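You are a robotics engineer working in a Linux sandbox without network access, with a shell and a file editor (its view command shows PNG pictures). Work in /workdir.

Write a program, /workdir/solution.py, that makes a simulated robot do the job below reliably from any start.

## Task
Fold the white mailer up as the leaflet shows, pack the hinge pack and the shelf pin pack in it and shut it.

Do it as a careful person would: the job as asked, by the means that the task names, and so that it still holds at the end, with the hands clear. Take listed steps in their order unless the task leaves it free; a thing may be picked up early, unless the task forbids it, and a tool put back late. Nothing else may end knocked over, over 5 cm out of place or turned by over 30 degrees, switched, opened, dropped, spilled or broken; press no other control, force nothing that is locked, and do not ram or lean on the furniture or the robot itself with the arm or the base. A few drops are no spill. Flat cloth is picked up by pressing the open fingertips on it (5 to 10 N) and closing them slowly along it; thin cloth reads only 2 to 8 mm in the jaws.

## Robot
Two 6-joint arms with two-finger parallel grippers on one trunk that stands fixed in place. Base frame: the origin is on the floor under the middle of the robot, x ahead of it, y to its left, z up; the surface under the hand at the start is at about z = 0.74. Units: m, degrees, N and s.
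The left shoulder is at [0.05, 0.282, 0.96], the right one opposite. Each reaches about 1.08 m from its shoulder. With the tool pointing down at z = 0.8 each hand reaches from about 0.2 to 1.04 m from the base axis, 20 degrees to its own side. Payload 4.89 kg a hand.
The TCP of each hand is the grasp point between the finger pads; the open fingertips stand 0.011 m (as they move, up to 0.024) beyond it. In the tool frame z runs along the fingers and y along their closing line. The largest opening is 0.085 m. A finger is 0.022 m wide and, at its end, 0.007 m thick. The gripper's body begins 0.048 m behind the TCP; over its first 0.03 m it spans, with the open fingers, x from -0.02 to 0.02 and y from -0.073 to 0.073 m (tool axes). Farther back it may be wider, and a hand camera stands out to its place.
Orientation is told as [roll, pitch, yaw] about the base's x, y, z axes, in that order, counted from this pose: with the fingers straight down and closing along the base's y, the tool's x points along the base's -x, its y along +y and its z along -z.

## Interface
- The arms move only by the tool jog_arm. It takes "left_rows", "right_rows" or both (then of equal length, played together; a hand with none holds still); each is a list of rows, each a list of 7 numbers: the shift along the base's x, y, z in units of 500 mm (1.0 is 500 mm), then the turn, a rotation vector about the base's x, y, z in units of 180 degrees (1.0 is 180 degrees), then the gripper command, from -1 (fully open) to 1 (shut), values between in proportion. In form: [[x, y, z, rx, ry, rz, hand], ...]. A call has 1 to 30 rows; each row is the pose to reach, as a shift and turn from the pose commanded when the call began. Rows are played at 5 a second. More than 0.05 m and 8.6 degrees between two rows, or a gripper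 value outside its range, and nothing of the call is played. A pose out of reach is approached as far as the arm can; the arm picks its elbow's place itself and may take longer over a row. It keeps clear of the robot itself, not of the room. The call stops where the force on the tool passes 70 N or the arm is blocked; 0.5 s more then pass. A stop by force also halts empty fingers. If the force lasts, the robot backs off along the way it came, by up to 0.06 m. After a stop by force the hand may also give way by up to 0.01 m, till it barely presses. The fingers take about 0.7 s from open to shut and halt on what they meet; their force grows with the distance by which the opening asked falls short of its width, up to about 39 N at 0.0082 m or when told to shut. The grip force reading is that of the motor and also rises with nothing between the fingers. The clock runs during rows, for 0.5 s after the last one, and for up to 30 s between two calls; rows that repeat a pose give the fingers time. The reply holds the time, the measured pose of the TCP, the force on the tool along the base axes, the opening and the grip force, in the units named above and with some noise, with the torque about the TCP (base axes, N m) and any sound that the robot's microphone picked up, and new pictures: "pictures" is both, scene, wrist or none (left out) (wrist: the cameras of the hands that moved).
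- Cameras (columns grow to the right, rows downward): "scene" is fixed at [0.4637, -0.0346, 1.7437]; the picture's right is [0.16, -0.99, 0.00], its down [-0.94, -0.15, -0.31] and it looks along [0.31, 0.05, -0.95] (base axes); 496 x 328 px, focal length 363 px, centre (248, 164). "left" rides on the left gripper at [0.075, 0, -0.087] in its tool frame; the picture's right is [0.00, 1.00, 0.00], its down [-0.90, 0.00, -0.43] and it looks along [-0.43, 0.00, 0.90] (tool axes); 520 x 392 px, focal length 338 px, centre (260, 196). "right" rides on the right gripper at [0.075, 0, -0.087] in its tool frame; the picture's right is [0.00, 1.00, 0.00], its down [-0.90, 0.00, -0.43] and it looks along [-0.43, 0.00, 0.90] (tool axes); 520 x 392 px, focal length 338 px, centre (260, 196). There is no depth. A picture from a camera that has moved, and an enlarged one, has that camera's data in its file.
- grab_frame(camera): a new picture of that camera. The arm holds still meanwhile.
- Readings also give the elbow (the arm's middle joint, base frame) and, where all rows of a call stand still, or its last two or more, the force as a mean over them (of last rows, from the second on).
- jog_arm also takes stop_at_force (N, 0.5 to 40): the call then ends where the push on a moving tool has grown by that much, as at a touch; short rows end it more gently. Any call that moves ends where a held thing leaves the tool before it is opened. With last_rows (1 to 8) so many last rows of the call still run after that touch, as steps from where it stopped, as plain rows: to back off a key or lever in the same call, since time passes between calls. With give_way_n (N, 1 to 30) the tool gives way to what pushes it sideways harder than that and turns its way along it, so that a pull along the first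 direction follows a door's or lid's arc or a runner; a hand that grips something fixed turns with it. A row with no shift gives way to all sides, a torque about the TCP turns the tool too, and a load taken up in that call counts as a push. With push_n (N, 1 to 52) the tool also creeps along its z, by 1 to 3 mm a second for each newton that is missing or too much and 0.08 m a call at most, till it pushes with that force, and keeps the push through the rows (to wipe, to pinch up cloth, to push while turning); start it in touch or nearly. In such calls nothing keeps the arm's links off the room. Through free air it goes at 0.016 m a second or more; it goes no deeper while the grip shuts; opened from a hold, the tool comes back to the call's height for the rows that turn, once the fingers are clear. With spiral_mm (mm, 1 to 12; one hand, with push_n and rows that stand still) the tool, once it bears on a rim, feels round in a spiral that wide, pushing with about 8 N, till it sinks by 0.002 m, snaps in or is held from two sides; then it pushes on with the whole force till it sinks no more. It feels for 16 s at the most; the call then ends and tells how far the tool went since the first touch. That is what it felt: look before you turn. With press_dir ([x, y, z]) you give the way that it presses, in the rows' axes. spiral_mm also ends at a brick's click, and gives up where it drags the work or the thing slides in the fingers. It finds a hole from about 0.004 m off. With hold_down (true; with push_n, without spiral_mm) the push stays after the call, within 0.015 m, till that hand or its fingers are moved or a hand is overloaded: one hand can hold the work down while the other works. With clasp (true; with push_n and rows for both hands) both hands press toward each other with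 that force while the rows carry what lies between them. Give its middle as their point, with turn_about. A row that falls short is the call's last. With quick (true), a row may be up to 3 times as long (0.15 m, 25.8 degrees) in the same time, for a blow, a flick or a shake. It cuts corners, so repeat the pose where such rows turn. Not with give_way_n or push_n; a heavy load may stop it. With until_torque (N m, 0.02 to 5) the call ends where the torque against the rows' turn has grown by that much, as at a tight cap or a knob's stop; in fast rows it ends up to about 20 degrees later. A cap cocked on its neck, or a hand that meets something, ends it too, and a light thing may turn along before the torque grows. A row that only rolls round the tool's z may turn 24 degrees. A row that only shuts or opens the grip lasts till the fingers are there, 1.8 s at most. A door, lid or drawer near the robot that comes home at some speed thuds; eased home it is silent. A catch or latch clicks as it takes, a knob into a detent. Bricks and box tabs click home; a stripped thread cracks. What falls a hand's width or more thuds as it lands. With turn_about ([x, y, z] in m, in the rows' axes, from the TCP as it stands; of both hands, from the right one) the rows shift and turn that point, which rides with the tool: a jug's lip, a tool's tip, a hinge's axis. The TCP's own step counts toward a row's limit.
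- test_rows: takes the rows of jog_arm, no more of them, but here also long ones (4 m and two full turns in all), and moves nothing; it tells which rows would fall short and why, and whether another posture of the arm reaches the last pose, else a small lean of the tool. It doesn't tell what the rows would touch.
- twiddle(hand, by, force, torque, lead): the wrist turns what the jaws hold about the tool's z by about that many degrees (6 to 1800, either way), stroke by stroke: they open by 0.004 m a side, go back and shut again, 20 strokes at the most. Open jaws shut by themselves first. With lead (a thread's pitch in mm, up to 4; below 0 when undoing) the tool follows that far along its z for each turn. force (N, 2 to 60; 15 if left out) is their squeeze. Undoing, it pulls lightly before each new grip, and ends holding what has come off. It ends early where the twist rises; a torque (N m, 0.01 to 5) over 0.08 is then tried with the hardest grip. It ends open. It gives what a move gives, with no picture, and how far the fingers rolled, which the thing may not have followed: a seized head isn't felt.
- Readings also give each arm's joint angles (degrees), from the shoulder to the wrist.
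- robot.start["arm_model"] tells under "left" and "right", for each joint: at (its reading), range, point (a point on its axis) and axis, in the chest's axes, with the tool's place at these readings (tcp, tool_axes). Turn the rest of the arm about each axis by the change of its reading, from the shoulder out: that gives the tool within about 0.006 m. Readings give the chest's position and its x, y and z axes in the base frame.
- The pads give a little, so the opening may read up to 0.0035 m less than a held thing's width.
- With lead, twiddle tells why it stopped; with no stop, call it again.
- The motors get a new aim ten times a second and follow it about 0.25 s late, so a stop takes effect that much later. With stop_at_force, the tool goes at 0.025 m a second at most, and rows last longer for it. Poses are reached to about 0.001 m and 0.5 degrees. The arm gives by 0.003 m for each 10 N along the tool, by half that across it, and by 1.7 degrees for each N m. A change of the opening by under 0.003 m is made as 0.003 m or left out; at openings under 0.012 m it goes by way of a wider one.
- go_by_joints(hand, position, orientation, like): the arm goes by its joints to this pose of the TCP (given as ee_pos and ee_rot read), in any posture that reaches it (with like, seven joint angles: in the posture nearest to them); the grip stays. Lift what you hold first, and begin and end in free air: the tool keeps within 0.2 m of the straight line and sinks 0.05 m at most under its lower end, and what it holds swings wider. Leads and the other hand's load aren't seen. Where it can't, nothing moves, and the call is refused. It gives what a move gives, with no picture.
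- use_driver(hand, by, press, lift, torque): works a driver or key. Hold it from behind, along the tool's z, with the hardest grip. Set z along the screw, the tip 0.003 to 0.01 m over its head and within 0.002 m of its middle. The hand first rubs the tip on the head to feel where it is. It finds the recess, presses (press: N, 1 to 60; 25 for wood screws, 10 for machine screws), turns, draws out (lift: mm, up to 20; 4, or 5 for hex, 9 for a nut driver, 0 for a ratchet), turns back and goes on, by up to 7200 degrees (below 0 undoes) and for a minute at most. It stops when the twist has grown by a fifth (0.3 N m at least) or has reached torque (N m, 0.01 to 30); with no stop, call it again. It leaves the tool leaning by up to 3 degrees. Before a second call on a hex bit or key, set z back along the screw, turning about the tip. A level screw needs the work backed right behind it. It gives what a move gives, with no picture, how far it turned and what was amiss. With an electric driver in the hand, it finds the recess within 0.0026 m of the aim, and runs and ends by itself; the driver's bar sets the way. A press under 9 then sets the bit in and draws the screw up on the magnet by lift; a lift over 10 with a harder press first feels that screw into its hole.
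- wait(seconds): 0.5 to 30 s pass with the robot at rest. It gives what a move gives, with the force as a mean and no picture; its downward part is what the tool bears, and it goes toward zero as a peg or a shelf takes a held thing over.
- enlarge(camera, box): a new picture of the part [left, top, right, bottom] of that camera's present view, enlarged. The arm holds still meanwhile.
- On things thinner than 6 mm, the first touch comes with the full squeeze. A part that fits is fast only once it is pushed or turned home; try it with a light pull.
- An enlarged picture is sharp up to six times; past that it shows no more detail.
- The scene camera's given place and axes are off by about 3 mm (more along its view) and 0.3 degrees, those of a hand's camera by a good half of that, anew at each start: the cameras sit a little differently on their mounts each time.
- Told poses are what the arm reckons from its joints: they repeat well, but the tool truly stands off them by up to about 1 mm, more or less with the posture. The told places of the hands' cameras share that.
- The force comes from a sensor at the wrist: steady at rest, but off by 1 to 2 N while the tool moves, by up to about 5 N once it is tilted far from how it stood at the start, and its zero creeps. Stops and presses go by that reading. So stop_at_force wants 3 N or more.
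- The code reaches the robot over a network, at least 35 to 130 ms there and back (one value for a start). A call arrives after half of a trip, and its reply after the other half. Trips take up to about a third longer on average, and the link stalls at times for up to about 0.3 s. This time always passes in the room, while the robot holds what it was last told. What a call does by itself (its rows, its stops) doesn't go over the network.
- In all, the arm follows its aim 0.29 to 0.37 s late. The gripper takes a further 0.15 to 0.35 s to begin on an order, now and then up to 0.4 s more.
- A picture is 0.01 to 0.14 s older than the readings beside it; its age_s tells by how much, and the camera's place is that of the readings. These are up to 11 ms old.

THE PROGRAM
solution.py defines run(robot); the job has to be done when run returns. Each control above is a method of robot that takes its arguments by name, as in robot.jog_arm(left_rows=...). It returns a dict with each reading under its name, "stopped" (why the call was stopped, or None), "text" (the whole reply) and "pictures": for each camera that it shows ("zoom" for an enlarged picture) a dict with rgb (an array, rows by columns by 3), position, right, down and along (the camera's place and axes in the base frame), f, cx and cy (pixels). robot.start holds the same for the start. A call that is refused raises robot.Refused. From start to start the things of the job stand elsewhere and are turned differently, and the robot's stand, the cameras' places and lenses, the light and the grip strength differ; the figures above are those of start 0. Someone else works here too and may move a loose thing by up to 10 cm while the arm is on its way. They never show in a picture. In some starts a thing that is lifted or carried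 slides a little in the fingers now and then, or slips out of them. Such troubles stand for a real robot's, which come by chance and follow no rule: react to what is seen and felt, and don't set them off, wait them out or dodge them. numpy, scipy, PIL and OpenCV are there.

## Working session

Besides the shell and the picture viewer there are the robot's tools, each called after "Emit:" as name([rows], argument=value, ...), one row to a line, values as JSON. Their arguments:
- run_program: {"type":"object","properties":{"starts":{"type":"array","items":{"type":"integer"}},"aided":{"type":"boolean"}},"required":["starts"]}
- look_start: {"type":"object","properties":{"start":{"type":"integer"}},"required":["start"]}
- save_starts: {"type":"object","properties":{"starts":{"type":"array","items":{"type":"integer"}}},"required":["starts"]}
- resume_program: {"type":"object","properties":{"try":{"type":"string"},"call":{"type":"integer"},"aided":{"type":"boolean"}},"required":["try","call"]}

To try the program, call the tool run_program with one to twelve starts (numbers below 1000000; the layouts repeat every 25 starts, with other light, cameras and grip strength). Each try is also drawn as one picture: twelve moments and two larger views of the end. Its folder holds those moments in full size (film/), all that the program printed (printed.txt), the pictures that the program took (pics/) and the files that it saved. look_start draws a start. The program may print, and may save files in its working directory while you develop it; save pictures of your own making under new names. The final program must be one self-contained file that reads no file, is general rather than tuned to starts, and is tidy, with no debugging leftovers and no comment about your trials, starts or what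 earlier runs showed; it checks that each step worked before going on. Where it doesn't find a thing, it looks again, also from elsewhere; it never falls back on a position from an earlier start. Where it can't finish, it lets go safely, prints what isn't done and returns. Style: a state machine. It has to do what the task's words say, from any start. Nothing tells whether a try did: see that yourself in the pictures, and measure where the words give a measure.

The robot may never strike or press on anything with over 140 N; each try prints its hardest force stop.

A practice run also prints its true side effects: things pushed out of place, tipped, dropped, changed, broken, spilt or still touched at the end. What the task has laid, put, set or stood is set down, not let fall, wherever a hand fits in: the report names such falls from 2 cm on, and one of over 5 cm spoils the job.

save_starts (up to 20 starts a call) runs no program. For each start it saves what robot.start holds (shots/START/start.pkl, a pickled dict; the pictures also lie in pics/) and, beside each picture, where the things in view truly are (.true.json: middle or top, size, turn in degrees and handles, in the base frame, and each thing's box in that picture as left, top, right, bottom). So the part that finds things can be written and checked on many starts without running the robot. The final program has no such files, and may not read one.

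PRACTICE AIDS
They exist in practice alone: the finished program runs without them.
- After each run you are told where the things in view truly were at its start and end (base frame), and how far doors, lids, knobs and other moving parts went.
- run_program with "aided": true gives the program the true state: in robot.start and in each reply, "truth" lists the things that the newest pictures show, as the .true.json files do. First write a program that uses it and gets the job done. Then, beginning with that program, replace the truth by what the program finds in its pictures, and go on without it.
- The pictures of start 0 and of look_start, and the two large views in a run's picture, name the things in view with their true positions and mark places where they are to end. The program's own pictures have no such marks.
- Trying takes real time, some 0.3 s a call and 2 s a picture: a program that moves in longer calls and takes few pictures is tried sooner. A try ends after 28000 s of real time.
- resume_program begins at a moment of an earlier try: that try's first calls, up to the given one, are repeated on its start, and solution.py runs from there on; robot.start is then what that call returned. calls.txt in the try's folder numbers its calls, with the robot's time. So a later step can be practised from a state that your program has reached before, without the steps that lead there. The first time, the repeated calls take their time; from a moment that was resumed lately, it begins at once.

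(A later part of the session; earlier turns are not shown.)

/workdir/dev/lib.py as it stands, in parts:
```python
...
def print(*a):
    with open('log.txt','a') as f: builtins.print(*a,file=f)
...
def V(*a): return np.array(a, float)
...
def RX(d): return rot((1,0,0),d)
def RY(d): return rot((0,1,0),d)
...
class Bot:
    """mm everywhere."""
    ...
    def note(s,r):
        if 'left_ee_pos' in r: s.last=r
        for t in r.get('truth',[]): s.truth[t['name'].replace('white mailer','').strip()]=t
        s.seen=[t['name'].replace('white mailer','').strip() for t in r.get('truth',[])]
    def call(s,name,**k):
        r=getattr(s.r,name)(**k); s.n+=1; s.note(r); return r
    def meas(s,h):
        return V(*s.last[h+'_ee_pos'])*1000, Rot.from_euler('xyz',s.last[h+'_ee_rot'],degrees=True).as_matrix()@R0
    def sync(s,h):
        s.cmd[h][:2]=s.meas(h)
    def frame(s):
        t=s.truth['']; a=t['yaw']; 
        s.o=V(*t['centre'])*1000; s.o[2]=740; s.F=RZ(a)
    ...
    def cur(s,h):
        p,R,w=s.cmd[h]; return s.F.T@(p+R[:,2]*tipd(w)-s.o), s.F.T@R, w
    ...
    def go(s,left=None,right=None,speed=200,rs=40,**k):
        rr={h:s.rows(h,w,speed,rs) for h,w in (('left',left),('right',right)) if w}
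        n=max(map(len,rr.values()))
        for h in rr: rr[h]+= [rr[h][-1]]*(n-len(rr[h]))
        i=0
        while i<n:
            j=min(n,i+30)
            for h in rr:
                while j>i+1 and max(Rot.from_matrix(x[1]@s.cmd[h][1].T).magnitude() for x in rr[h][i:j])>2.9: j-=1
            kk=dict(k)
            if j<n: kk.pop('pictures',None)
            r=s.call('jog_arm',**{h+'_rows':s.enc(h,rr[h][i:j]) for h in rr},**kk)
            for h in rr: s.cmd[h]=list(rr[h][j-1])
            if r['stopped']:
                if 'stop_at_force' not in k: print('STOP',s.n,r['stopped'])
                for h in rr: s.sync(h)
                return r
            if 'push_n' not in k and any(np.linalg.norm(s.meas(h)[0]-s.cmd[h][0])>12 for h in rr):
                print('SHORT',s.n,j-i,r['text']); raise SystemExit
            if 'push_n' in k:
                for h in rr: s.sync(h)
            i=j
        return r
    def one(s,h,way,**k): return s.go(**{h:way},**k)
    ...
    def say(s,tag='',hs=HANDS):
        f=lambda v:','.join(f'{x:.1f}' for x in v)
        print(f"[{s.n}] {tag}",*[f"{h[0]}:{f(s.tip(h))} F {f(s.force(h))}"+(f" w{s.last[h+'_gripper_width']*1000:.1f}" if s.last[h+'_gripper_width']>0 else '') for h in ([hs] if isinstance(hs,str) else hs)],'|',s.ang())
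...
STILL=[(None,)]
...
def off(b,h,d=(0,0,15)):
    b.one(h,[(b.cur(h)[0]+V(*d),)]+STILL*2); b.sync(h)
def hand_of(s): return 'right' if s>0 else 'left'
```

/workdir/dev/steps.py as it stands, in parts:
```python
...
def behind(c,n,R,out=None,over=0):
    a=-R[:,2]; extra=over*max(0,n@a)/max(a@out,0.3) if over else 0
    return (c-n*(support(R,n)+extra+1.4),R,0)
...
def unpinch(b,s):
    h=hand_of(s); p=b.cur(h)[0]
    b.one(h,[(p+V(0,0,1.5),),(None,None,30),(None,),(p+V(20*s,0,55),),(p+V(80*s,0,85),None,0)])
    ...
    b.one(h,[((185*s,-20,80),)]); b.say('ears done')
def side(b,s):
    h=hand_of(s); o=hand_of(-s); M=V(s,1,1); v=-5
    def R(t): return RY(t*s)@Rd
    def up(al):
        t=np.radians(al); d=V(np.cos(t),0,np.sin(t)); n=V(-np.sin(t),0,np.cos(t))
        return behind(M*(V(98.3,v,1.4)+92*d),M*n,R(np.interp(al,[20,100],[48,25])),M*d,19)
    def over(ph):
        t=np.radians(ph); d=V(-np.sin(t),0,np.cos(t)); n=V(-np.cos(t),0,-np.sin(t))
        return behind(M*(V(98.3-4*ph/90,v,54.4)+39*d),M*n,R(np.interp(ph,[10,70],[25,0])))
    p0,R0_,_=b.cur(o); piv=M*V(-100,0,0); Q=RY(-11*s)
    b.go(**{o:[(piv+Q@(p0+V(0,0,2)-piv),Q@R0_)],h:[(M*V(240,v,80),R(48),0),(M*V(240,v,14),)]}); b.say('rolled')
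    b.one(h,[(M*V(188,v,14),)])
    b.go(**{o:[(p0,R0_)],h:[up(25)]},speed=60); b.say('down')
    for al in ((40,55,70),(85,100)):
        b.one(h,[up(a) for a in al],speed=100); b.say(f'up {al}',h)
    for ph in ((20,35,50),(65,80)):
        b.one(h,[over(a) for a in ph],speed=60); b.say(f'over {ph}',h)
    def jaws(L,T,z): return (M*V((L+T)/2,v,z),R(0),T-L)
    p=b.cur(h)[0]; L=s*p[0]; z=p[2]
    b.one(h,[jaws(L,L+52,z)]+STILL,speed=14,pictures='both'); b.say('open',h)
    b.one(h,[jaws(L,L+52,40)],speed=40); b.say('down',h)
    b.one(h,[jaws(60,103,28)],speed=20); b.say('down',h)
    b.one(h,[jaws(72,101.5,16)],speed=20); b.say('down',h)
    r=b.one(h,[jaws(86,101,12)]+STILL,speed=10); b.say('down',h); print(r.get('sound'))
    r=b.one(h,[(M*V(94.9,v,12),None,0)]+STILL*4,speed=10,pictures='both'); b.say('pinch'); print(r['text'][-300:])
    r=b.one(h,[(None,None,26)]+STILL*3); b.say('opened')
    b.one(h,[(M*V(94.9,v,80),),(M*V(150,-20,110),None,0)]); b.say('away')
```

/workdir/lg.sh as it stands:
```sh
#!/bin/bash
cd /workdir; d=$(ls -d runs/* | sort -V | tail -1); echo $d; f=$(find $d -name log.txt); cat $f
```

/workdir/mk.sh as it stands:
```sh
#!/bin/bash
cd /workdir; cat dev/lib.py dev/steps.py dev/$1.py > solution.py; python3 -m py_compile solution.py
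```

```bash
cd /workdir && cat >> dev/steps.py <<'E'
def grip_ears(b,s):
    h=hand_of(s); b.frame(); R=RX(25)@Rd; u=94.9*s
    b.one(h,[((140*s,-15,90),R,26),((u,-14,75),),((u,9,26),None,None,80),(None,),(None,None,0),(None,),(None,),(None,)],pictures='wrist'); b.say('ears gripped')
    for v,z in ((7,18),(5,12),(4.5,9)):
        b.one(h,[((u,v,z),),(None,)],speed=30); b.say('ears down')
def side2(b,s,roll_at=100):
    h=hand_of(s); o=hand_of(-s); M=V(s,1,1); v=-5
    def R(t): return RY(t*s)@Rd
    def up(al):
        t=np.radians(al); d=V(np.cos(t),0,np.sin(t)); n=V(-np.sin(t),0,np.cos(t))
        return behind(M*(V(98.3,v,1.4)+92*d),M*n,R(np.interp(al,[20,100],[48,25])),M*d,19)
    def over(ph):
        t=np.radians(ph); d=V(-np.sin(t),0,np.cos(t)); n=V(-np.cos(t),0,-np.sin(t))
        return behind(M*(V(98.3-4*ph/90,v,54.4)+39*d),M*n,R(np.interp(ph,[10,70],[25,0])))
    p0,R0_,_=b.cur(o); piv=M*V(-roll_at,0,0); Q=RY(-11*s)
    b.go(**{o:[(piv+Q@(p0+V(0,0,2)-piv),Q@R0_)],h:[(M*V(240,v,80),R(48),0),(M*V(240,v,14),)]}); b.say('rolled')
    b.one(h,[(M*V(188,v,14),)])
    b.go(**{o:[(p0,R0_)],h:[up(25)]},speed=60); b.say('down')
    b.one(h,[up(a) for a in (40,55,70,85,100)],speed=100); b.say('up',h)
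    b.one(h,[over(a) for a in (20,35,50,65,80)],speed=60); b.say('over',h)
    def jaws(L,T,z): return (M*V((L+T)/2,v,z),R(0),T-L)
    p=b.cur(h)[0]; L=s*p[0]; z=p[2]
    b.one(h,[jaws(L,L+52,z)]+STILL,speed=14); b.say('open',h)
    b.one(h,[jaws(L,L+52,40)],speed=40); b.say('down',h)
    b.one(h,[jaws(60,103,28)],speed=20); b.say('down',h)
    b.one(h,[jaws(72,101.5,20)],speed=20); b.say('down',h)
    r=b.one(h,[jaws(86,101,19)]+STILL,speed=10); b.say('down',h); print(r.get('sound'))
    r=b.one(h,[(M*V(94.9,v,19),None,0)]+STILL*4,speed=10,pictures='both'); b.say('pinch'); print(r.get('sound'),[l for l in r['text'].split('\n') if 'lick' in l])
    r=b.one(h,[(M*V(94.9,v,14),None,0)]+STILL*2,speed=10); b.say('push'); print(r.get('sound'),[l for l in r['text'].split('\n') if 'lick' in l])
    r=b.one(h,[(None,None,26)]+STILL*3); b.say('opened')
E
cat > dev/e15.py <<'E'
def run(robot):
    b=Bot(robot)
    grip_ears(b,-1); unpinch(b,1); b.say('free'); b.frame(); side2(b,1)
E
./mk.sh e15
```

```text
(no output)
```

Emit:
resume_program(try="runs/025_start5", call=62, aided=true)

```text
start 5: the program ran to its end; ended at 153 s after 4 calls; force stops 0; side effects: mailer front is still touched; mailer left front ear is still touched; mailer left back ear is still touched; picture: runs/027_start5/film.png
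truly, at the start (base frame, m): white mailer middle [0.695, -0.064, 0.741], turned -121.0 degrees; hinge pack middle [0.735, 0.212, 0.749], turned -102.0 degrees; white mailer inside top [0.699, -0.066, 0.743], turned -121.0 degrees; shelf pin pack middle [0.933, -0.343, 0.749], turned 149.0 degrees; white mailer right lid wing middle [0.774, -0.235, 0.741], turned to 0.0 degrees (shut 90.0, open 0.0); white mailer right back ear middle [0.701, -0.204, 0.741], turned to 0.0 degrees (shut 90.0, open 0.0); white mailer right inner wall middle [0.601, -0.221, 0.741], turned to 0.0 degrees (shut 90.0, open 0.0); white mailer right wall top middle [0.615, -0.197, 0.741], turned to 0.0 degrees (shut 90.0, open 0.0); white mailer left front ear middle [0.69, 0.076, 0.741], turned to -0.0 degrees (shut 90.0, open 0.0); white mailer right outer wall middle [0.631, -0.171, 0.741], turned to -0.0 degrees (shut 90.0, open 0.0); white mailer front wall middle [0.629, -0.024, 0.741], turned to 0.0 degrees (shut 90.0, open 0.0); white mailer lid middle [0.828, -0.144, 0.741], turned to -0.0 degrees (shut 90.0, open 0.0); white mailer right front ear middle [0.569, -0.125, 0.741], turned to -0.0 degrees (shut 90.0, open 0.0); white mailer left outer wall middle [0.76, 0.043, 0.741], turned to -0.0 degrees (shut 90.0, open 0.0); white mailer back wall middle [0.762, -0.104, 0.741], turned to -0.0 degrees (shut 90.0, open 0.0); white mailer tuck flap middle [0.89, -0.181, 0.741], turned to -0.0 degrees (shut 90.0, open 0.0)
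truly, at the end (base frame, m): white mailer middle [0.658, -0.005, 0.741], turned -93.0 degrees; hinge pack middle [0.737, 0.234, 0.749], turned -109.0 degrees; white mailer inside top [0.662, -0.005, 0.743], turned -93.0 degrees; shelf pin pack middle [0.933, -0.343, 0.749], turned 149.0 degrees; white mailer left front ear middle [0.634, 0.091, 0.766], turned to 91.5 degrees (shut 90.0, open 0.0); white mailer left back ear middle [0.698, 0.088, 0.771], turned to 91.5 degrees (shut 90.0, open 0.0); white mailer front wall middle [0.607, -0.002, 0.768], turned to 90.8 degrees (shut 90.0, open 0.0); white mailer left outer wall middle [0.665, 0.12, 0.741], turned to 0.1 degrees (shut 90.0, open 0.0); white mailer right front ear middle [0.624, -0.097, 0.766], turned to 92.2 degrees (shut 90.0, open 0.0); white mailer left wall top middle [0.666, 0.15, 0.742], turned to -0.0 degrees (shut 90.0, open 0.0); white mailer left lid wing middle [0.737, 0.097, 0.843], turned to 0.5 degrees (shut 90.0, open 0.0); white mailer left inner wall middle [0.668, 0.179, 0.742], turned to -0.0 degrees (shut 90.0, open 0.0); white mailer right back ear middle [0.687, -0.101, 0.771], turned to 90.5 degrees (shut 90.0, open 0.0); white mailer right outer wall middle [0.651, -0.129, 0.742], turned to 0.1 degrees (shut 90.0, open 0.0); white mailer back wall middle [0.715, -0.008, 0.768], turned to 77.4 degrees (shut 90.0, open 0.0); white mailer lid middle [0.731, -0.009, 0.842], turned to 0.4 degrees (shut 90.0, open 0.0)
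truly, parts that move: white mailer right lid wing turns from 90 (shut) to 0 (open) degrees: 0 at the start, 0 to 0.9 on the way, 0.9 at the end; white mailer right back ear turns from 90 (shut) to 0 (open) degrees: 0 at the start, -5.5 to 161.5 on the way, 90.5 at the end; white mailer right inner wall turns from 90 (shut) to 0 (open) degrees: 0 at the start, 0 to 0 on the way, -0 at the end; white mailer right wall top turns from 90 (shut) to 0 (open) degrees: 0 at the start, 0 to 0 on the way, -0 at the end; white mailer left front ear turns from 90 (shut) to 0 (open) degrees: -0 at the start, -0 to 162.8 on the way, 91.5 at the end; white mailer right outer wall turns from 90 (shut) to 0 (open) degrees: -0 at the start, -0 to 0.2 on the way, 0.1 at the end; white mailer front wall turns from 90 (shut) to 0 (open) degrees: 0 at the start, -2.1 to 128.6 on the way, 90.8 at the end; white mailer lid turns from 90 (shut) to 0 (open) degrees: -0 at the start, -0 to 13 on the way, 0.4 at the end
```

```bash
cd /workdir && ./lg.sh
```

```text
runs/027_start5
[1] ears gripped l:-95.4,9.7,26.1 F -1.0,-0.4,-0.1 w3.0 r:28.4,-51.5,25.3 F -0.8,0.9,2.6 w3.0 | bw=71 fw=90 lbe=90 lfe=90 llw=0 rbe=91 rfe=92 @0,0,1 y-93
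[2] ears down l:-95.1,9.4,25.6 F -2.0,1.7,13.8 w3.0 r:28.4,-51.4,25.3 F -0.7,1.8,2.0 w3.0 | bw=71 fw=90 lbe=90 lfe=90 llw=0 rbe=91 rfe=92 @0,0,1 y-93
[3] ears down l:-94.6,7.3,22.6 F -1.5,0.7,19.7 w3.3 r:28.4,-51.4,25.3 F -0.9,3.5,1.8 w3.0 | bw=76 fw=90 lbe=91 lfe=91 llw=0 rbe=90 rfe=92 @0,0,1 y-93
SHORT 4 2 clock: 153.2
left_ee_pos: [0.6591, 0.0895, 0.7828]
left_ee_rot: [-0.2, -26.2, -3.1]
left_contact_force: [0.3, 1.6, 23.4]
left_torque: [-0.13, -0.32, -0.03]
left_gripper_width: 0.0033
left_finger_force: 25.6
left_joint angles: [20.2, 39.8, 0.0, 107.5, 172.5, 97.3, 15.4]
left_elbow: [0.3131, 0.3197, 1.287]
right_ee_pos: [0.6049, -0.0389, 0.788]
right_ee_rot: [0.3, -20.0, 86.7]
right_contact_force: [4.1, 1.1, 1.9]
right_torque: [-0.33, 0.38, 0.02]
right_gripper_width: 0.0033
right_finger_force: 25.7
right_joint angles: [16.3, 36.2, 0.0, 103.5, 146.4, 71.1, -69.3]
right_elbow: [0.299, -0.3431, 1.303]
left joints allow a turn about the tool's z of: [190.0, -160.0]
chest position: [-0.0003, -0.0001, 0.9599]
chest axes: [[1.0, 0.0, 0.0005], [0.0, 1.0, 0.0], [-0.0005, 0.0, 1.0]]
```

```bash
cd /workdir && python3 - <<'E'
s=open('dev/steps.py').read()
s=s.replace("(None,),(None,None,0),(None,),(None,),(None,)],pictures='wrist'); b.say('ears gripped')","(None,),(None,None,0.6),(None,),(None,),(None,)],pictures='wrist'); b.say('ears gripped'); print(b.last[h+'_finger_force'])")
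s=s.replace("for v,z in ((7,18),(5,12),(4.5,9)):","for v,z in ((7,18),(5,12),(4.5,7),(4.5,4),(4.5,9)):")
open('dev/steps.py','w').write(s)
s=open('dev/lib.py').read()
s=s.replace("s.cmd[h][0])>12 for","s.cmd[h][0])>22 for").replace("print('SHORT',s.n,j-i,r['text']);","print('SHORT',s.n,j-i,r['text'][:0],r['text'][-200:]); s.say();")
open('dev/lib.py','w').write(s)
E
./mk.sh e15
```

```text
(no output)
```

Emit:
resume_program(try="runs/025_start5", call=62, aided=true)

```text
start 5: the program ran to its end; ended at 187 s after 20 calls; force stops 0; side effects: mailer left front ear is still touched; mailer left back ear is still touched; picture: runs/028_start5/film.png
truly, at the start (base frame, m): white mailer middle [0.695, -0.064, 0.741], turned -121.0 degrees; hinge pack middle [0.735, 0.212, 0.749], turned -102.0 degrees; white mailer inside top [0.699, -0.066, 0.743], turned -121.0 degrees; shelf pin pack middle [0.933, -0.343, 0.749], turned 149.0 degrees; white mailer right lid wing middle [0.774, -0.235, 0.741], turned to 0.0 degrees (shut 90.0, open 0.0); white mailer right back ear middle [0.701, -0.204, 0.741], turned to 0.0 degrees (shut 90.0, open 0.0); white mailer right inner wall middle [0.601, -0.221, 0.741], turned to 0.0 degrees (shut 90.0, open 0.0); white mailer right wall top middle [0.615, -0.197, 0.741], turned to 0.0 degrees (shut 90.0, open 0.0); white mailer left front ear middle [0.69, 0.076, 0.741], turned to -0.0 degrees (shut 90.0, open 0.0); white mailer right outer wall middle [0.631, -0.171, 0.741], turned to -0.0 degrees (shut 90.0, open 0.0); white mailer front wall middle [0.629, -0.024, 0.741], turned to 0.0 degrees (shut 90.0, open 0.0); white mailer lid middle [0.828, -0.144, 0.741], turned to -0.0 degrees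 (shut 90.0, open 0.0); white mailer right front ear middle [0.569, -0.125, 0.741], turned to -0.0 degrees (shut 90.0, open 0.0); white mailer left outer wall middle [0.76, 0.043, 0.741], turned to -0.0 degrees (shut 90.0, open 0.0); white mailer back wall middle [0.762, -0.104, 0.741], turned to -0.0 degrees (shut 90.0, open 0.0); white mailer tuck flap middle [0.89, -0.181, 0.741], turned to -0.0 degrees (shut 90.0, open 0.0)
truly, at the end (base frame, m): white mailer middle [0.657, -0.005, 0.741], turned -94.0 degrees; hinge pack middle [0.737, 0.234, 0.749], turned -109.0 degrees; white mailer inside top [0.661, -0.005, 0.743], turned -94.0 degrees; shelf pin pack middle [0.933, -0.343, 0.749], turned 149.0 degrees; white mailer right inner wall middle [0.651, -0.096, 0.771], turned to 108.4 degrees (shut 90.0, open 0.0); white mailer right outer wall middle [0.651, -0.103, 0.768], turned to 89.8 degrees (shut 90.0, open 0.0); white mailer right wall top middle [0.651, -0.1, 0.796], turned to 70.4 degrees (shut 90.0, open 0.0); white mailer right front ear middle [0.623, -0.098, 0.766], turned to 89.5 degrees (shut 90.0, open 0.0); white mailer left front ear middle [0.634, 0.091, 0.766], turned to 90.4 degrees (shut 90.0, open 0.0); white mailer left back ear middle [0.695, 0.088, 0.769], turned to 90.3 degrees (shut 90.0, open 0.0); white mailer left outer wall middle [0.665, 0.12, 0.742], turned to 0.8 degrees (shut 90.0, open 0.0); white mailer left wall top middle [0.666, 0.15, 0.742], turned to -0.0 degrees (shut 90.0, open 0.0); white mailer left lid wing middle [0.728, 0.097, 0.844], turned to 0.5 degrees (shut 90.0, open 0.0); white mailer left inner wall middle [0.668, 0.179, 0.743], turned to -0.0 degrees (shut 90.0, open 0.0); white mailer right lid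 wing middle [0.715, -0.115, 0.844], turned to 0.9 degrees (shut 90.0, open 0.0); white mailer front wall middle [0.606, -0.002, 0.768], turned to 91.4 degrees (shut 90.0, open 0.0)
truly, parts that move: white mailer right lid wing turns from 90 (shut) to 0 (open) degrees: 0 at the start, 0 to 0.9 on the way, 0.9 at the end; white mailer right back ear turns from 90 (shut) to 0 (open) degrees: 0 at the start, 0 to 90.8 on the way, 89.3 at the end; white mailer right inner wall turns from 90 (shut) to 0 (open) degrees: 0 at the start, 0 to 109.8 on the way, 108.4 at the end; white mailer right wall top turns from 90 (shut) to 0 (open) degrees: 0 at the start, 0 to 70.4 on the way, 70.4 at the end; white mailer left front ear turns from 90 (shut) to 0 (open) degrees: -0 at the start, -0 to 91.5 on the way, 90.4 at the end; white mailer right outer wall turns from 90 (shut) to 0 (open) degrees: -0 at the start, -0 to 90.5 on the way, 89.8 at the end; white mailer front wall turns from 90 (shut) to 0 (open) degrees: 0 at the start, 0 to 92.8 on the way, 91.4 at the end; white mailer lid turns from 90 (shut) to 0 (open) degrees: -0 at the start, -0 to 0.4 on the way, 0.4 at the end
```

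```bash
cd /workdir && ./lg.sh
```

```text
runs/028_start5
[1] ears gripped l:-95.4,9.7,26.1 F -1.0,-0.4,-0.1 w3.0 r:28.4,-51.5,25.3 F -0.8,0.9,2.6 w3.0 | bw=71 fw=90 lbe=90 lfe=90 llw=0 rbe=91 rfe=92 @0,0,1 y-93
25.2
[2] ears down l:-95.1,9.4,25.6 F -2.0,1.7,13.8 w3.0 r:28.4,-51.4,25.3 F -0.7,1.8,2.0 w3.0 | bw=71 fw=90 lbe=90 lfe=90 llw=0 rbe=91 rfe=92 @0,0,1 y-93
[3] ears down l:-94.6,7.3,22.6 F -1.5,0.7,19.7 w3.3 r:28.4,-51.4,25.3 F -0.9,3.5,1.8 w3.0 | bw=76 fw=90 lbe=91 lfe=91 llw=0 rbe=90 rfe=92 @0,0,1 y-93
[4] ears down l:-94.3,6.6,20.2 F -2.0,-0.6,25.4 w3.3 r:28.4,-51.3,25.2 F -1.8,4.8,1.6 w3.3 | bw=78 fw=91 lbe=92 lfe=92 llw=0 rbe=90 rfe=92 @0,-1,1 y-93
[5] ears down l:-94.4,5.8,17.5 F -2.0,-2.7,26.8 w3.3 r:28.3,-51.4,25.2 F -2.5,5.2,1.7 w3.3 | bw=82 fw=92 lbe=91 lfe=91 llw=0 rbe=90 rfe=92 @0,-1,1 y-94
[6] ears down l:-94.6,5.7,17.1 F -1.0,-2.3,16.5 w3.0 r:28.3,-51.7,25.3 F -1.5,4.0,1.7 w3.3 | bw=82 fw=92 lbe=91 lfe=91 llw=0 rbe=90 rfe=92 @0,-1,1 y-94
[7] free l:-94.6,5.8,16.6 F -1.5,-1.3,14.9 w3.0 r:108.0,-51.4,109.6 F -0.1,0.9,-1.0 | bw=83 fw=93 lbe=90 lfe=91 llw=0 rbe=90 rfe=92 rlw=1 @0,-1,1 y-94
[8] rolled l:-97.8,4.9,16.7 F -1.4,-0.1,9.1 w3.3 r:239.4,-5.1,13.2 F -0.1,2.0,-0.3 | bw=83 fw=93 lbe=90 lfe=90 llw=0 low=10 rfe=92 @-2,-0,19 y-94 tilt 10
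[10] down l:-95.4,4.9,16.2 F -2.8,-0.6,13.0 w3.3 r:187.4,-5.6,26.6 F 0.3,1.1,-2.0 | bw=83 fw=93 lbe=90 lfe=90 llw=0 low=2 rbe=90 rfe=92 riw=8 row=18 @0,0,3 y-94 tilt 1
[11] up r:89.0,-5.4,92.2 F 2.0,1.7,-0.9 | fw=93 lbe=90 lfe=90 llw=0 low=2 rbe=91 rfe=92 riw=9 rlw=1 row=90 @0,0,2 y-94
[12] over r:56.6,-5.0,63.4 F 1.0,-0.7,2.6 | fw=93 lbe=90 lfe=90 low=2 rbe=91 rfe=92 riw=14 rlw=1 row=90 @0,0,1 y-94
[13] open r:82.0,-5.4,62.9 F -1.4,0.1,1.4 w52.2 | fw=93 lbe=90 lfe=90 llw=0 low=2 rbe=91 rfe=92 riw=9 rlw=1 row=86 @0,0,1 y-94
[14] down r:82.8,-5.0,40.2 F 0.2,0.6,2.6 w52.2 | fw=92 lbe=90 lfe=90 llw=0 low=1 rbe=91 rfe=92 riw=38 rlw=1 row=86 @0,0,1 y-94
[15] down r:81.1,-5.5,27.8 F -2.1,0.8,1.6 w42.9 | fw=92 lbe=90 lfe=90 llw=0 low=1 rbe=89 rfe=92 riw=54 rlw=1 row=87 @0,0,1 y-94
STOP 16 stopped in row 3 (right hand): the held thing left the tool; the commanded pose is now the measured one
[16] down r:86.1,-5.1,19.1 F -1.6,0.3,0.9 w29.6 | fw=92 lbe=90 lfe=90 llw=0 low=1 rbe=90 rfe=92 riw=73 rlw=1 row=90 @0,0,1 y-94
[17] down r:93.2,-5.0,19.1 F -3.1,-0.2,1.0 w16.3 | fw=91 lbe=90 lfe=90 llw=0 low=1 rbe=89 rfe=89 riw=91 rlw=1 row=89 @1,0,2 y-94
None
[18] pinch l:-95.1,4.9,16.7 F -1.8,-0.4,0.2 w3.0 r:95.2,-4.8,19.4 F -1.0,0.4,2.4 w9.2 | fw=91 lbe=90 lfe=90 llw=0 low=1 rfe=90 riw=110 rlw=1 row=90 rwt=70 @0,0,1 y-94
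None []
[19] push l:-95.0,4.8,16.8 F -1.5,0.1,-0.8 w3.0 r:95.2,-4.8,19.4 F 0.4,-2.9,14.1 w9.2 | fw=91 lbe=90 lfe=90 llw=0 low=1 rfe=90 riw=110 rlw=1 row=90 rwt=70 @0,0,2 y-94
None []
[20] opened l:-95.0,4.9,16.7 F -1.3,-0.9,0.0 w3.0 r:95.1,-5.1,14.0 F -0.4,0.1,0.5 w25.9 | fw=91 lbe=90 lfe=90 llw=0 low=1 rfe=90 riw=108 rlw=1 row=90 rwt=70 @0,0,2 y-94
```

```bash
cd /workdir && python3 - <<'E'
s=open('dev/lib.py').read()
s=s.replace("r=getattr(s.r,name)(**k); s.n+=1; s.note(r); return r","""r=getattr(s.r,name)(**k); s.n+=1; s.note(r)
        x={k:v for k,v in r.items() if not k.startswith(('left','right','chest')) and k not in ('clock','stopped','text','pictures','truth')}
        if x: print('EXTRA',s.n,x)
        for l in r.get('text','').split('\\n'):
            if any(w in l for w in ('lick','ound','thud','crack')): print('HEARD',s.n,l)
        return r""")
open('dev/lib.py','w').write(s)
E
cat > dev/e16.py <<'E'
def run(robot):
    b=Bot(robot); b.call('grab_frame',camera='right'); b.frame(); b.say()
    b.one('right',[((94.9,-5,75),),((94.9,0,75),None,0),((94.9,0,62),)],pictures='both'); b.say()
    for n in (8,15,25,35):
        b.one('right',STILL*6,push_n=n,press_dir=[0,0,-1]); b.say(f'push {n}')
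    off(b,'right'); b.one('right',[((94.9,0,100),)],pictures='both'); b.say()
E
./mk.sh e16; tail -3 runs/028_start5/calls.txt
```

```text
80 182.2 s jog_arm
81 183.9 s jog_arm
82 186.9 s jog_arm
```

Emit:
resume_program(try="runs/028_start5", call=82, aided=true)

```text
start 5: the program ran to its end; ended at 199 s after 8 calls; force stops 0; side effects: mailer left front ear is still touched; mailer left back ear is still touched; picture: runs/029_start5/film.png
truly, at the start (base frame, m): white mailer middle [0.695, -0.064, 0.741], turned -121.0 degrees; hinge pack middle [0.735, 0.212, 0.749], turned -102.0 degrees; white mailer inside top [0.699, -0.066, 0.743], turned -121.0 degrees; shelf pin pack middle [0.933, -0.343, 0.749], turned 149.0 degrees; white mailer right lid wing middle [0.774, -0.235, 0.741], turned to 0.0 degrees (shut 90.0, open 0.0); white mailer right back ear middle [0.701, -0.204, 0.741], turned to 0.0 degrees (shut 90.0, open 0.0); white mailer right inner wall middle [0.601, -0.221, 0.741], turned to 0.0 degrees (shut 90.0, open 0.0); white mailer right wall top middle [0.615, -0.197, 0.741], turned to 0.0 degrees (shut 90.0, open 0.0); white mailer left front ear middle [0.69, 0.076, 0.741], turned to -0.0 degrees (shut 90.0, open 0.0); white mailer right outer wall middle [0.631, -0.171, 0.741], turned to -0.0 degrees (shut 90.0, open 0.0); white mailer front wall middle [0.629, -0.024, 0.741], turned to 0.0 degrees (shut 90.0, open 0.0); white mailer lid middle [0.828, -0.144, 0.741], turned to -0.0 degrees (shut 90.0, open 0.0); white mailer right front ear middle [0.569, -0.125, 0.741], turned to -0.0 degrees (shut 90.0, open 0.0); white mailer left outer wall middle [0.76, 0.043, 0.741], turned to -0.0 degrees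 (shut 90.0, open 0.0); white mailer back wall middle [0.762, -0.104, 0.741], turned to -0.0 degrees (shut 90.0, open 0.0); white mailer tuck flap middle [0.89, -0.181, 0.741], turned to -0.0 degrees (shut 90.0, open 0.0)
truly, at the end (base frame, m): white mailer middle [0.657, -0.005, 0.742], turned -93.0 degrees; hinge pack middle [0.737, 0.234, 0.749], turned -109.0 degrees; white mailer inside top [0.661, -0.005, 0.743], turned -93.0 degrees; shelf pin pack middle [0.933, -0.343, 0.749], turned 149.0 degrees; white mailer left front ear middle [0.634, 0.091, 0.766], turned to 90.3 degrees (shut 90.0, open 0.0); white mailer left back ear middle [0.695, 0.088, 0.769], turned to 90.2 degrees (shut 90.0, open 0.0); white mailer left outer wall middle [0.665, 0.12, 0.742], turned to 0.8 degrees (shut 90.0, open 0.0); white mailer right wall top middle [0.652, -0.1, 0.795], turned to 85.3 degrees (shut 90.0, open 0.0); white mailer right lid wing middle [0.715, -0.115, 0.845], turned to 0.9 degrees (shut 90.0, open 0.0); white mailer left wall top middle [0.666, 0.15, 0.742], turned to -0.0 degrees (shut 90.0, open 0.0); white mailer right inner wall middle [0.652, -0.096, 0.769], turned to 93.9 degrees (shut 90.0, open 0.0); white mailer right outer wall middle [0.652, -0.103, 0.768], turned to 89.6 degrees (shut 90.0, open 0.0); white mailer left lid wing middle [0.727, 0.097, 0.844], turned to 0.5 degrees (shut 90.0, open 0.0); white mailer left inner wall middle [0.668, 0.179, 0.743], turned to -0.0 degrees (shut 90.0, open 0.0); white mailer right back ear middle [0.684, -0.102, 0.769], turned to 90.2 degrees (shut 90.0, open 0.0); white mailer right front ear middle [0.623, -0.098, 0.766], turned to 89.6 degrees (shut 90.0, open 0.0)
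truly, parts that move: white mailer right lid wing turns from 90 (shut) to 0 (open) degrees: 0 at the start, 0 to 0.9 on the way, 0.9 at the end; white mailer right back ear turns from 90 (shut) to 0 (open) degrees: 0 at the start, 0 to 90.8 on the way, 90.2 at the end; white mailer right inner wall turns from 90 (shut) to 0 (open) degrees: 0 at the start, 0 to 109.8 on the way, 93.9 at the end; white mailer right wall top turns from 90 (shut) to 0 (open) degrees: 0 at the start, 0 to 86 on the way, 85.3 at the end; white mailer left front ear turns from 90 (shut) to 0 (open) degrees: -0 at the start, -0 to 91.5 on the way, 90.3 at the end; white mailer right outer wall turns from 90 (shut) to 0 (open) degrees: -0 at the start, -0 to 90.5 on the way, 89.6 at the end; white mailer front wall turns from 90 (shut) to 0 (open) degrees: 0 at the start, 0 to 92.8 on the way, 91.6 at the end; white mailer lid turns from 90 (shut) to 0 (open) degrees: -0 at the start, -0 to 0.4 on the way, 0.4 at the end
```

```bash
cd /workdir && ./lg.sh; ls runs/029_start5/pics
```

```text
runs/029_start5
EXTRA 1 {'taken': ''}
[1]  l:-95.0,4.9,16.8 F -1.3,-0.9,0.0 w3.0 r:95.4,-5.1,14.0 F -0.4,0.1,0.5 w25.9 | lbe=90 lfe=90 llw=0 low=1 rbe=90 rfe=90 riw=108 rlw=1 row=90 rwt=70 @0,0,2 y-94
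[2]  l:-94.9,4.9,16.8 F -1.0,-1.1,-0.3 w3.0 r:94.5,0.2,61.8 F -0.8,0.6,0.6 | lbe=90 lfe=90 llw=0 low=1 rbe=90 rfe=90 riw=108 rlw=1 row=90 rwt=70 @0,0,2 y-93
EXTRA 3 {'heard': 'click'}
HEARD 3 heard: click
[3] push 8 l:-95.0,4.9,16.8 F -1.1,-0.2,-0.9 w3.0 r:94.1,0.4,56.3 F 0.1,-1.2,7.6 | lbe=90 lfe=90 llw=0 low=1 rbe=90 rfe=90 riw=99 rlw=1 row=90 rwt=80 @0,0,1 y-93
[4] push 15 l:-95.0,4.8,16.8 F -1.2,0.0,-0.9 w3.0 r:93.8,0.5,56.1 F -0.9,-4.0,14.0 | lbe=90 lfe=90 llw=0 low=1 rbe=91 rfe=90 riw=98 rlw=1 row=90 rwt=81 @0,0,1 y-93
[5] push 25 l:-95.0,4.7,16.8 F -1.5,-0.0,-0.9 w3.0 r:93.6,0.6,55.8 F 1.5,-5.1,24.2 | lbe=90 lfe=90 llw=0 low=1 rbe=91 rfe=90 riw=95 rlw=1 row=90 rwt=84 @0,0,1 y-93
[6] push 35 l:-95.0,4.5,16.8 F -1.5,-0.0,-0.8 w3.0 r:93.5,0.8,55.5 F 2.1,-5.8,34.8 | lbe=90 lfe=90 llw=0 low=1 rbe=91 rfe=90 riw=93 rlw=1 row=90 rwt=86 @0,0,2 y-93
[8]  l:-95.0,4.9,16.7 F -1.3,-0.2,-0.8 w3.0 r:94.7,-0.1,98.3 F -0.8,0.0,0.0 | lbe=90 lfe=90 llw=0 low=1 rbe=90 rfe=90 riw=94 rlw=1 row=90 rwt=85 @0,0,2 y-93
111_right.json
111_right.png
112_right.json
112_right.png
112_scene.json
112_scene.png
118_right.json
118_right.png
118_scene.json
118_scene.png
```

```bash
cd /workdir && python3 - <<'E'
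s=open('dev/lib.py').read()
s=s.replace("""            if r['stopped']:
""","""            if r['stopped'] and 'left the tool' in r['stopped']:
                print('(left the tool)',s.n)
                import re; i+=int(re.search(r'row (\\d+)',r['stopped']).group(1))
                for h in rr: s.sync(h)
                i=min(i,n-1); continue
            if r['stopped']:
""")
s=s.replace("        if x: print('EXTRA',s.n,x)\n","").replace("'lick','ound','thud','crack'","'heard',")
open('dev/lib.py','w').write(s)
s=open('dev/steps.py').read()
s=s[:s.index('def side(b,s)')]
s+='''
def about(p,R,c,Q): return (c+Q@(V(*p)-c),Q@R)
def square(b,s):
    h=hand_of(s); b.frame(); u=94.9*s; c=V(0,51.5,1.4); p=V(u,24,25)
    b.one(h,[((140*s,-5,90),Rd,26),((u,10,75),),(p,None,None,80),(None,),(None,None,0),(None,),(None,),(None,)]); b.say('back ear')
    b.one(h,[about(p,Rd,c,RX(a)) for a in (8,16,23)]+STILL,speed=40,rs=25); b.say('squared')
    b.one(h,[about(p,Rd,c,RX(a)) for a in (16,10)]+STILL+[(None,None,22),(None,)],speed=40,rs=25); b.say('let go')
    R=RX(25)@Rd
    b.one(h,[((u,6,19),R)],speed=60)
    unpinch(b,-s); b.say('front free')
    b.one(h,[(None,None,0)]+STILL*3,pictures='wrist'); b.say('both')
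    for z in (13,8,5,9):
        b.one(h,[((u,6,z),),(None,)],speed=30); b.say('ears down',h)
def side(b,s,roll_at=100):
    h=hand_of(s); o=hand_of(-s); M=V(s,1,1); v=-5
    def R(t): return RY(t*s)@Rd
    def up(al):
        t=np.radians(al); d=V(np.cos(t),0,np.sin(t)); n=V(-np.sin(t),0,np.cos(t))
        return behind(M*(V(98.3,v,1.4)+92*d),M*n,R(np.interp(al,[20,100],[48,25])),M*d,19)
    def over(ph):
        t=np.radians(ph); d=V(-np.sin(t),0,np.cos(t)); n=V(-np.cos(t),0,-np.sin(t))
        return behind(M*(V(98.3-4*ph/90,v,54.4)+39*d),M*n,R(np.interp(ph,[10,70],[25,0])))
    b.sync(o); p0,R0_,_=b.cur(o); piv=M*V(-roll_at,0,0); Q=RY(-11*s)
    b.go(**{o:[(piv+Q@(p0+V(0,0,2)-piv),Q@R0_)],h:[(M*V(200,v,110),R(48),0),(M*V(240,v,60),),(M*V(240,v,14),)]}); b.say('rolled')
    b.one(h,[(M*V(188,v,14),)])
    b.go(**{o:[(p0,R0_)],h:[up(25)]},speed=60); b.say('down')
    b.one(h,[up(a) for a in (40,55,70,85,100)],speed=100); b.say('up',h)
    b.one(h,[over(a) for a in (20,35,50,65,80)],speed=60); b.say('over',h)
    def jaws(L,T,z,sp=None): return (M*V((L+T)/2,v,z),R(0),T-L,sp)
    p=b.cur(h)[0]; L=s*p[0]; z=p[2]
    b.one(h,[jaws(L,L+52,z)]+STILL,speed=14,pictures='wrist'); b.say('open',h)
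    b.one(h,[jaws(L,L+52,40,40),jaws(60,103,28,25),jaws(72,101.5,20,20)]); b.say('down',h)
    b.one(h,[jaws(86,101,19,15),(M*V(94.9,v,19),None,0,10)]+STILL*3); b.say('pinch',h)
    b.one(h,[(None,None,26)]+STILL*2); b.say('opened',h)
    b.one(h,[(M*V(94.9,0,70),),(None,None,0),(None,),(M*V(94.5,0,62),)])
    b.one(h,STILL*7,push_n=20,press_dir=[0,0,-1]); b.say('pressed',h); off(b,h)
def take_side(b,s):
    h=hand_of(s); o=hand_of(-s)
    b.one(h,[((94.9*s,-5,72),Rd,30),(None,),((94.9*s,-5,28),),(None,None,0)]+STILL*3)
    b.sync(o); p=b.cur(o)[0]
    b.one(o,[(None,None,26),(None,),(p+V(0,-20,60),),(p+V(-60*s,-20,95),None,0)]); b.say('swapped')
'''
open('dev/steps.py','w').write(s)
E
cat > dev/e17.py <<'E'
def run(robot):
    b=Bot(robot)
    square(b,-1); b.frame(); side(b,1); take_side(b,1); b.frame(); side(b,-1)
    b.one('left',[((-150,-20,120),)],pictures='both'); b.say()
E
./mk.sh e17
```

```text
(no output)
```

Emit:
resume_program(try="runs/025_start5", call=62, aided=true)

```text
start 5: the program ran to its end; ended at 228 s after 37 calls; force stops 0; side effects: mailer right inner is still touched; picture: runs/030_start5/film.png
truly, at the start (base frame, m): white mailer middle [0.695, -0.064, 0.741], turned -121.0 degrees; hinge pack middle [0.735, 0.212, 0.749], turned -102.0 degrees; white mailer inside top [0.699, -0.066, 0.743], turned -121.0 degrees; shelf pin pack middle [0.933, -0.343, 0.749], turned 149.0 degrees; white mailer right lid wing middle [0.774, -0.235, 0.741], turned to 0.0 degrees (shut 90.0, open 0.0); white mailer right back ear middle [0.701, -0.204, 0.741], turned to 0.0 degrees (shut 90.0, open 0.0); white mailer right inner wall middle [0.601, -0.221, 0.741], turned to 0.0 degrees (shut 90.0, open 0.0); white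 mailer right wall top middle [0.615, -0.197, 0.741], turned to 0.0 degrees (shut 90.0, open 0.0); white mailer left front ear middle [0.69, 0.076, 0.741], turned to -0.0 degrees (shut 90.0, open 0.0); white mailer right outer wall middle [0.631, -0.171, 0.741], turned to -0.0 degrees (shut 90.0, open 0.0); white mailer front wall middle [0.629, -0.024, 0.741], turned to 0.0 degrees (shut 90.0, open 0.0); white mailer lid middle [0.828, -0.144, 0.741], turned to -0.0 degrees (shut 90.0, open 0.0); white mailer right front ear middle [0.569, -0.125, 0.741], turned to -0.0 degrees (shut 90.0, open 0.0); white mailer left outer wall middle [0.76, 0.043, 0.741], turned to -0.0 degrees (shut 90.0, open 0.0); white mailer back wall middle [0.762, -0.104, 0.741], turned to -0.0 degrees (shut 90.0, open 0.0); white mailer tuck flap middle [0.89, -0.181, 0.741], turned to -0.0 degrees (shut 90.0, open 0.0)
truly, at the end (base frame, m): white mailer middle [0.666, 0.044, 0.742], turned -93.0 degrees; hinge pack middle [0.757, 0.281, 0.749], turned -135.0 degrees; white mailer inside top [0.67, 0.044, 0.743], turned -93.0 degrees; shelf pin pack middle [0.933, -0.343, 0.749], turned 149.0 degrees; white mailer right inner wall middle [0.659, -0.1, 0.769], turned to -70.8 degrees (shut 90.0, open 0.0); white mailer right wall top middle [0.659, -0.104, 0.742], turned to 161.7 degrees (shut 90.0, open 0.0); white mailer right outer wall middle [0.66, -0.081, 0.741], turned to -0.2 degrees (shut 90.0, open 0.0); white mailer right front ear middle [0.624, -0.055, 0.771], turned to 73.6 degrees (shut 90.0, open 0.0); white mailer right back ear middle [0.697, -0.053, 0.771], turned to 89.1 degrees (shut 90.0, open 0.0); white mailer right lid wing middle [0.734, -0.066, 0.843], turned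 to 0.8 degrees (shut 90.0, open 0.0); white mailer left lid wing middle [0.745, 0.146, 0.843], turned to 0.4 degrees (shut 90.0, open 0.0); white mailer left front ear middle [0.634, 0.143, 0.772], turned to 83.2 degrees (shut 90.0, open 0.0); white mailer left back ear middle [0.706, 0.137, 0.771], turned to 89.9 degrees (shut 90.0, open 0.0); white mailer left outer wall middle [0.672, 0.169, 0.742], turned to 0.0 degrees (shut 90.0, open 0.0); white mailer left wall top middle [0.674, 0.199, 0.742], turned to 0.1 degrees (shut 90.0, open 0.0); white mailer left inner wall middle [0.675, 0.228, 0.742], turned to 0.1 degrees (shut 90.0, open 0.0)
truly, parts that move: white mailer right lid wing turns from 90 (shut) to 0 (open) degrees: 0 at the start, 0 to 0.9 on the way, 0.8 at the end; white mailer right back ear turns from 90 (shut) to 0 (open) degrees: 0 at the start, 0 to 102.2 on the way, 89.1 at the end; white mailer right inner wall turns from 90 (shut) to 0 (open) degrees: 0 at the start, -70.8 to 110.1 on the way, -70.8 at the end; white mailer right wall top turns from 90 (shut) to 0 (open) degrees: 0 at the start, 0 to 167.8 on the way, 161.7 at the end; white mailer left front ear turns from 90 (shut) to 0 (open) degrees: -0 at the start, -0 to 92.4 on the way, 83.2 at the end; white mailer right outer wall turns from 90 (shut) to 0 (open) degrees: -0 at the start, -0.2 to 91.5 on the way, -0.2 at the end; white mailer front wall turns from 90 (shut) to 0 (open) degrees: 0 at the start, 0 to 90.4 on the way, 74.4 at the end; white mailer lid turns from 90 (shut) to 0 (open) degrees: -0 at the start, -0 to 0.4 on the way, 0.3 at the end
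```

```bash
cd /workdir && ./lg.sh
```

```text
runs/030_start5
[1] back ear l:-95.3,24.3,24.9 F -0.6,0.6,0.5 w3.0 r:28.5,-51.5,25.3 F -0.7,0.7,2.7 w3.0 | bw=71 fw=90 lbe=90 lfe=91 llw=0 rbe=91 rfe=92 @0,0,1 y-93
[2] squared l:-95.3,17.4,13.9 F -1.2,1.8,2.2 w3.0 r:28.4,-51.6,25.2 F -0.1,1.2,2.7 w3.0 | bw=93 fw=90 lbe=90 lfe=91 llw=0 rbe=91 rfe=92 @0,0,2 y-93 tilt 1
[3] let go l:-95.8,20.4,20.4 F -1.3,-0.9,-0.1 w21.8 r:28.3,-51.6,25.3 F -0.8,-0.1,5.1 w3.0 | bw=77 fw=90 lbe=90 lfe=91 llw=0 rbe=90 rfe=92 @0,0,2 y-93
[5] front free l:-94.9,6.7,19.4 F -1.0,-0.5,0.0 w21.8 r:108.5,-51.6,109.6 F -0.6,0.8,-1.1 | bw=75 fw=75 lbe=90 lfe=91 llw=0 rbe=90 rfe=92 rlw=1 @-0,3,1 y-93
[6] both l:-95.0,6.8,19.3 F -1.3,-0.6,0.0 w3.3 r:108.0,-51.6,109.4 F -0.9,1.3,-1.0 | bw=75 fw=75 lbe=91 lfe=91 llw=0 rbe=90 rfe=92 rlw=1 @-0,3,2 y-93
[7] ears down l:-94.7,6.8,18.9 F -1.8,-2.4,11.4 w3.3 | bw=75 fw=75 lbe=91 lfe=91 llw=0 rbe=90 rfe=92 rlw=1 @-0,3,1 y-93
[8] ears down l:-94.9,5.6,15.9 F -0.8,-5.2,14.7 w3.3 | bw=79 fw=78 lbe=91 lfe=91 llw=0 rbe=90 rfe=92 rlw=1 @-0,3,1 y-93
[9] ears down l:-94.7,5.2,13.2 F -0.9,-7.5,13.6 w3.3 | bw=83 fw=80 lbe=91 lfe=91 llw=0 rbe=90 rfe=92 rlw=1 @-0,3,1 y-93
[10] ears down l:-94.8,6.4,13.1 F -0.6,-3.4,6.5 w3.3 | bw=83 fw=81 lbe=91 lfe=91 llw=0 rbe=90 rfe=92 rlw=1 @-0,4,1 y-93
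[11] rolled l:-98.3,2.4,13.3 F -0.6,-1.7,3.1 w3.3 r:239.5,-5.4,13.0 F -0.0,2.1,0.1 | bw=83 fw=81 lbe=90 lfe=90 llw=0 low=10 rfe=92 @-3,-0,19 y-93 tilt 10
[13] down l:-95.7,2.9,12.7 F -2.5,0.1,7.6 w3.0 r:187.5,-5.3,26.7 F 0.1,2.1,-2.0 | bw=83 fw=81 lbe=91 lfe=91 llw=0 low=1 rbe=90 rfe=92 riw=8 row=18 @-1,-0,2 y-93 tilt 1
[14] up r:89.2,-5.1,92.5 F 1.0,1.1,-0.8 | fw=81 lbe=91 lfe=91 llw=0 low=1 rbe=93 rfe=92 riw=8 rlw=1 row=91 @-1,-0,2 y-93
[15] over r:56.5,-5.4,63.4 F 0.6,0.0,2.3 | fw=81 lbe=91 lfe=91 low=1 rbe=102 rfe=98 riw=12 rlw=1 row=92 @-1,-0,1 y-93
[16] open r:82.8,-5.4,63.3 F -1.3,0.0,1.2 w52.2 | fw=81 lbe=91 lfe=91 llw=0 low=1 rfe=92 riw=9 rlw=1 row=86 rwt=77 @-1,-0,1 y-93
[17] down r:86.0,-5.3,20.0 F -1.9,0.1,2.4 w30.0 | fw=81 lbe=91 lfe=91 llw=0 low=1 rfe=91 riw=71 rlw=1 row=89 rwt=81 @-1,-0,1 y-93
[18] pinch r:94.5,-5.4,18.8 F -0.8,1.3,3.2 w9.2 | fw=81 lbe=91 lfe=91 llw=0 low=1 rfe=90 riw=110 rlw=1 row=90 rwt=70 @-1,-0,1 y-93
[19] opened r:94.3,-5.8,18.1 F -2.1,0.1,0.9 w25.9 | fw=82 lbe=91 lfe=91 llw=0 low=1 rfe=89 riw=97 rlw=1 row=89 rwt=69 @0,0,1 y-93
[21] pressed r:92.7,-0.3,56.8 F -2.6,-4.2,19.7 | fw=82 lbe=89 lfe=89 llw=0 low=1 rfe=92 riw=71 rlw=1 row=50 rwt=49 @1,1,1 y-93
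[24] swapped l:-155.3,-17.9,104.4 F 0.4,0.0,-1.3 r:96.0,-3.5,31.5 F 2.1,0.5,10.1 w14.8 | fw=78 lbe=90 lfe=91 llw=0 rfe=61 riw=-4 rlw=1 rwt=129 @-27,1,2 y-93
[25] rolled l:-239.4,-5.0,12.0 F -1.6,-2.3,1.6 r:128.5,-4.1,32.4 F 1.4,-0.5,17.6 w13.7 | bw=78 fw=74 lfe=91 rfe=73 riw=-58 rlw=1 rwt=168 @0,0,2 y-92
[27] down l:-186.7,-4.9,25.7 F -2.0,-2.0,0.4 r:123.2,-3.3,33.9 F 3.6,1.0,14.2 w3.0 | fw=74 lbe=90 lfe=91 llw=0 rfe=74 riw=-67 rlw=1 rwt=159 @-21,1,2 y-93
[28] up l:-88.5,-4.6,91.1 F -1.8,-0.9,0.2 | bw=78 fw=74 lbe=90 lfe=91 llw=0 rfe=74 riw=-68 rlw=1 rwt=160 @-21,1,2 y-93
[29] over l:-55.7,-5.1,61.9 F -0.9,0.2,0.7 | bw=78 fw=74 lbe=90 lfe=91 llw=0 rfe=74 riw=-69 rlw=1 rwt=160 @-21,1,2 y-93
[30] open l:-81.8,-4.3,61.8 F -0.1,-0.0,0.3 w52.2 | bw=78 fw=74 lbe=90 lfe=91 llw=0 rbe=89 rfe=74 riw=-69 rlw=1 rwt=160 @-21,1,2 y-93
[31] down l:-86.1,-4.7,18.0 F -0.4,-0.2,0.3 w29.6 | bw=78 fw=74 lbe=90 lfe=90 rbe=89 rfe=74 riw=-70 rlw=1 rwt=161 @-22,1,2 y-93
[32] pinch l:-94.0,-5.2,16.8 F 0.8,-0.1,0.3 | bw=78 fw=74 lbe=90 lfe=90 rbe=89 rfe=74 riw=-70 rlw=1 rwt=161 @-22,1,2 y-93
[33] opened l:-94.2,-5.0,17.5 F 0.1,-0.3,0.4 w25.9 | bw=78 fw=74 lbe=90 lfe=83 rbe=89 rfe=74 riw=-70 rlw=1 rwt=161 @-22,1,2 y-93
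[35] pressed l:-93.7,-0.4,19.8 F -0.4,-0.2,-0.1 | bw=78 fw=74 lbe=90 lfe=83 rbe=89 rfe=74 riw=-70 rlw=1 rwt=161 @-22,1,2 y-93
[37]  l:-150.6,-20.5,119.6 F 0.1,0.2,-1.1 r:122.8,-3.4,33.7 F 2.4,1.0,13.2 w3.0 | fw=74 lbe=90 lfe=83 rfe=74 riw=-71 rlw=1 rwt=162 @-22,1,2 y-93
```

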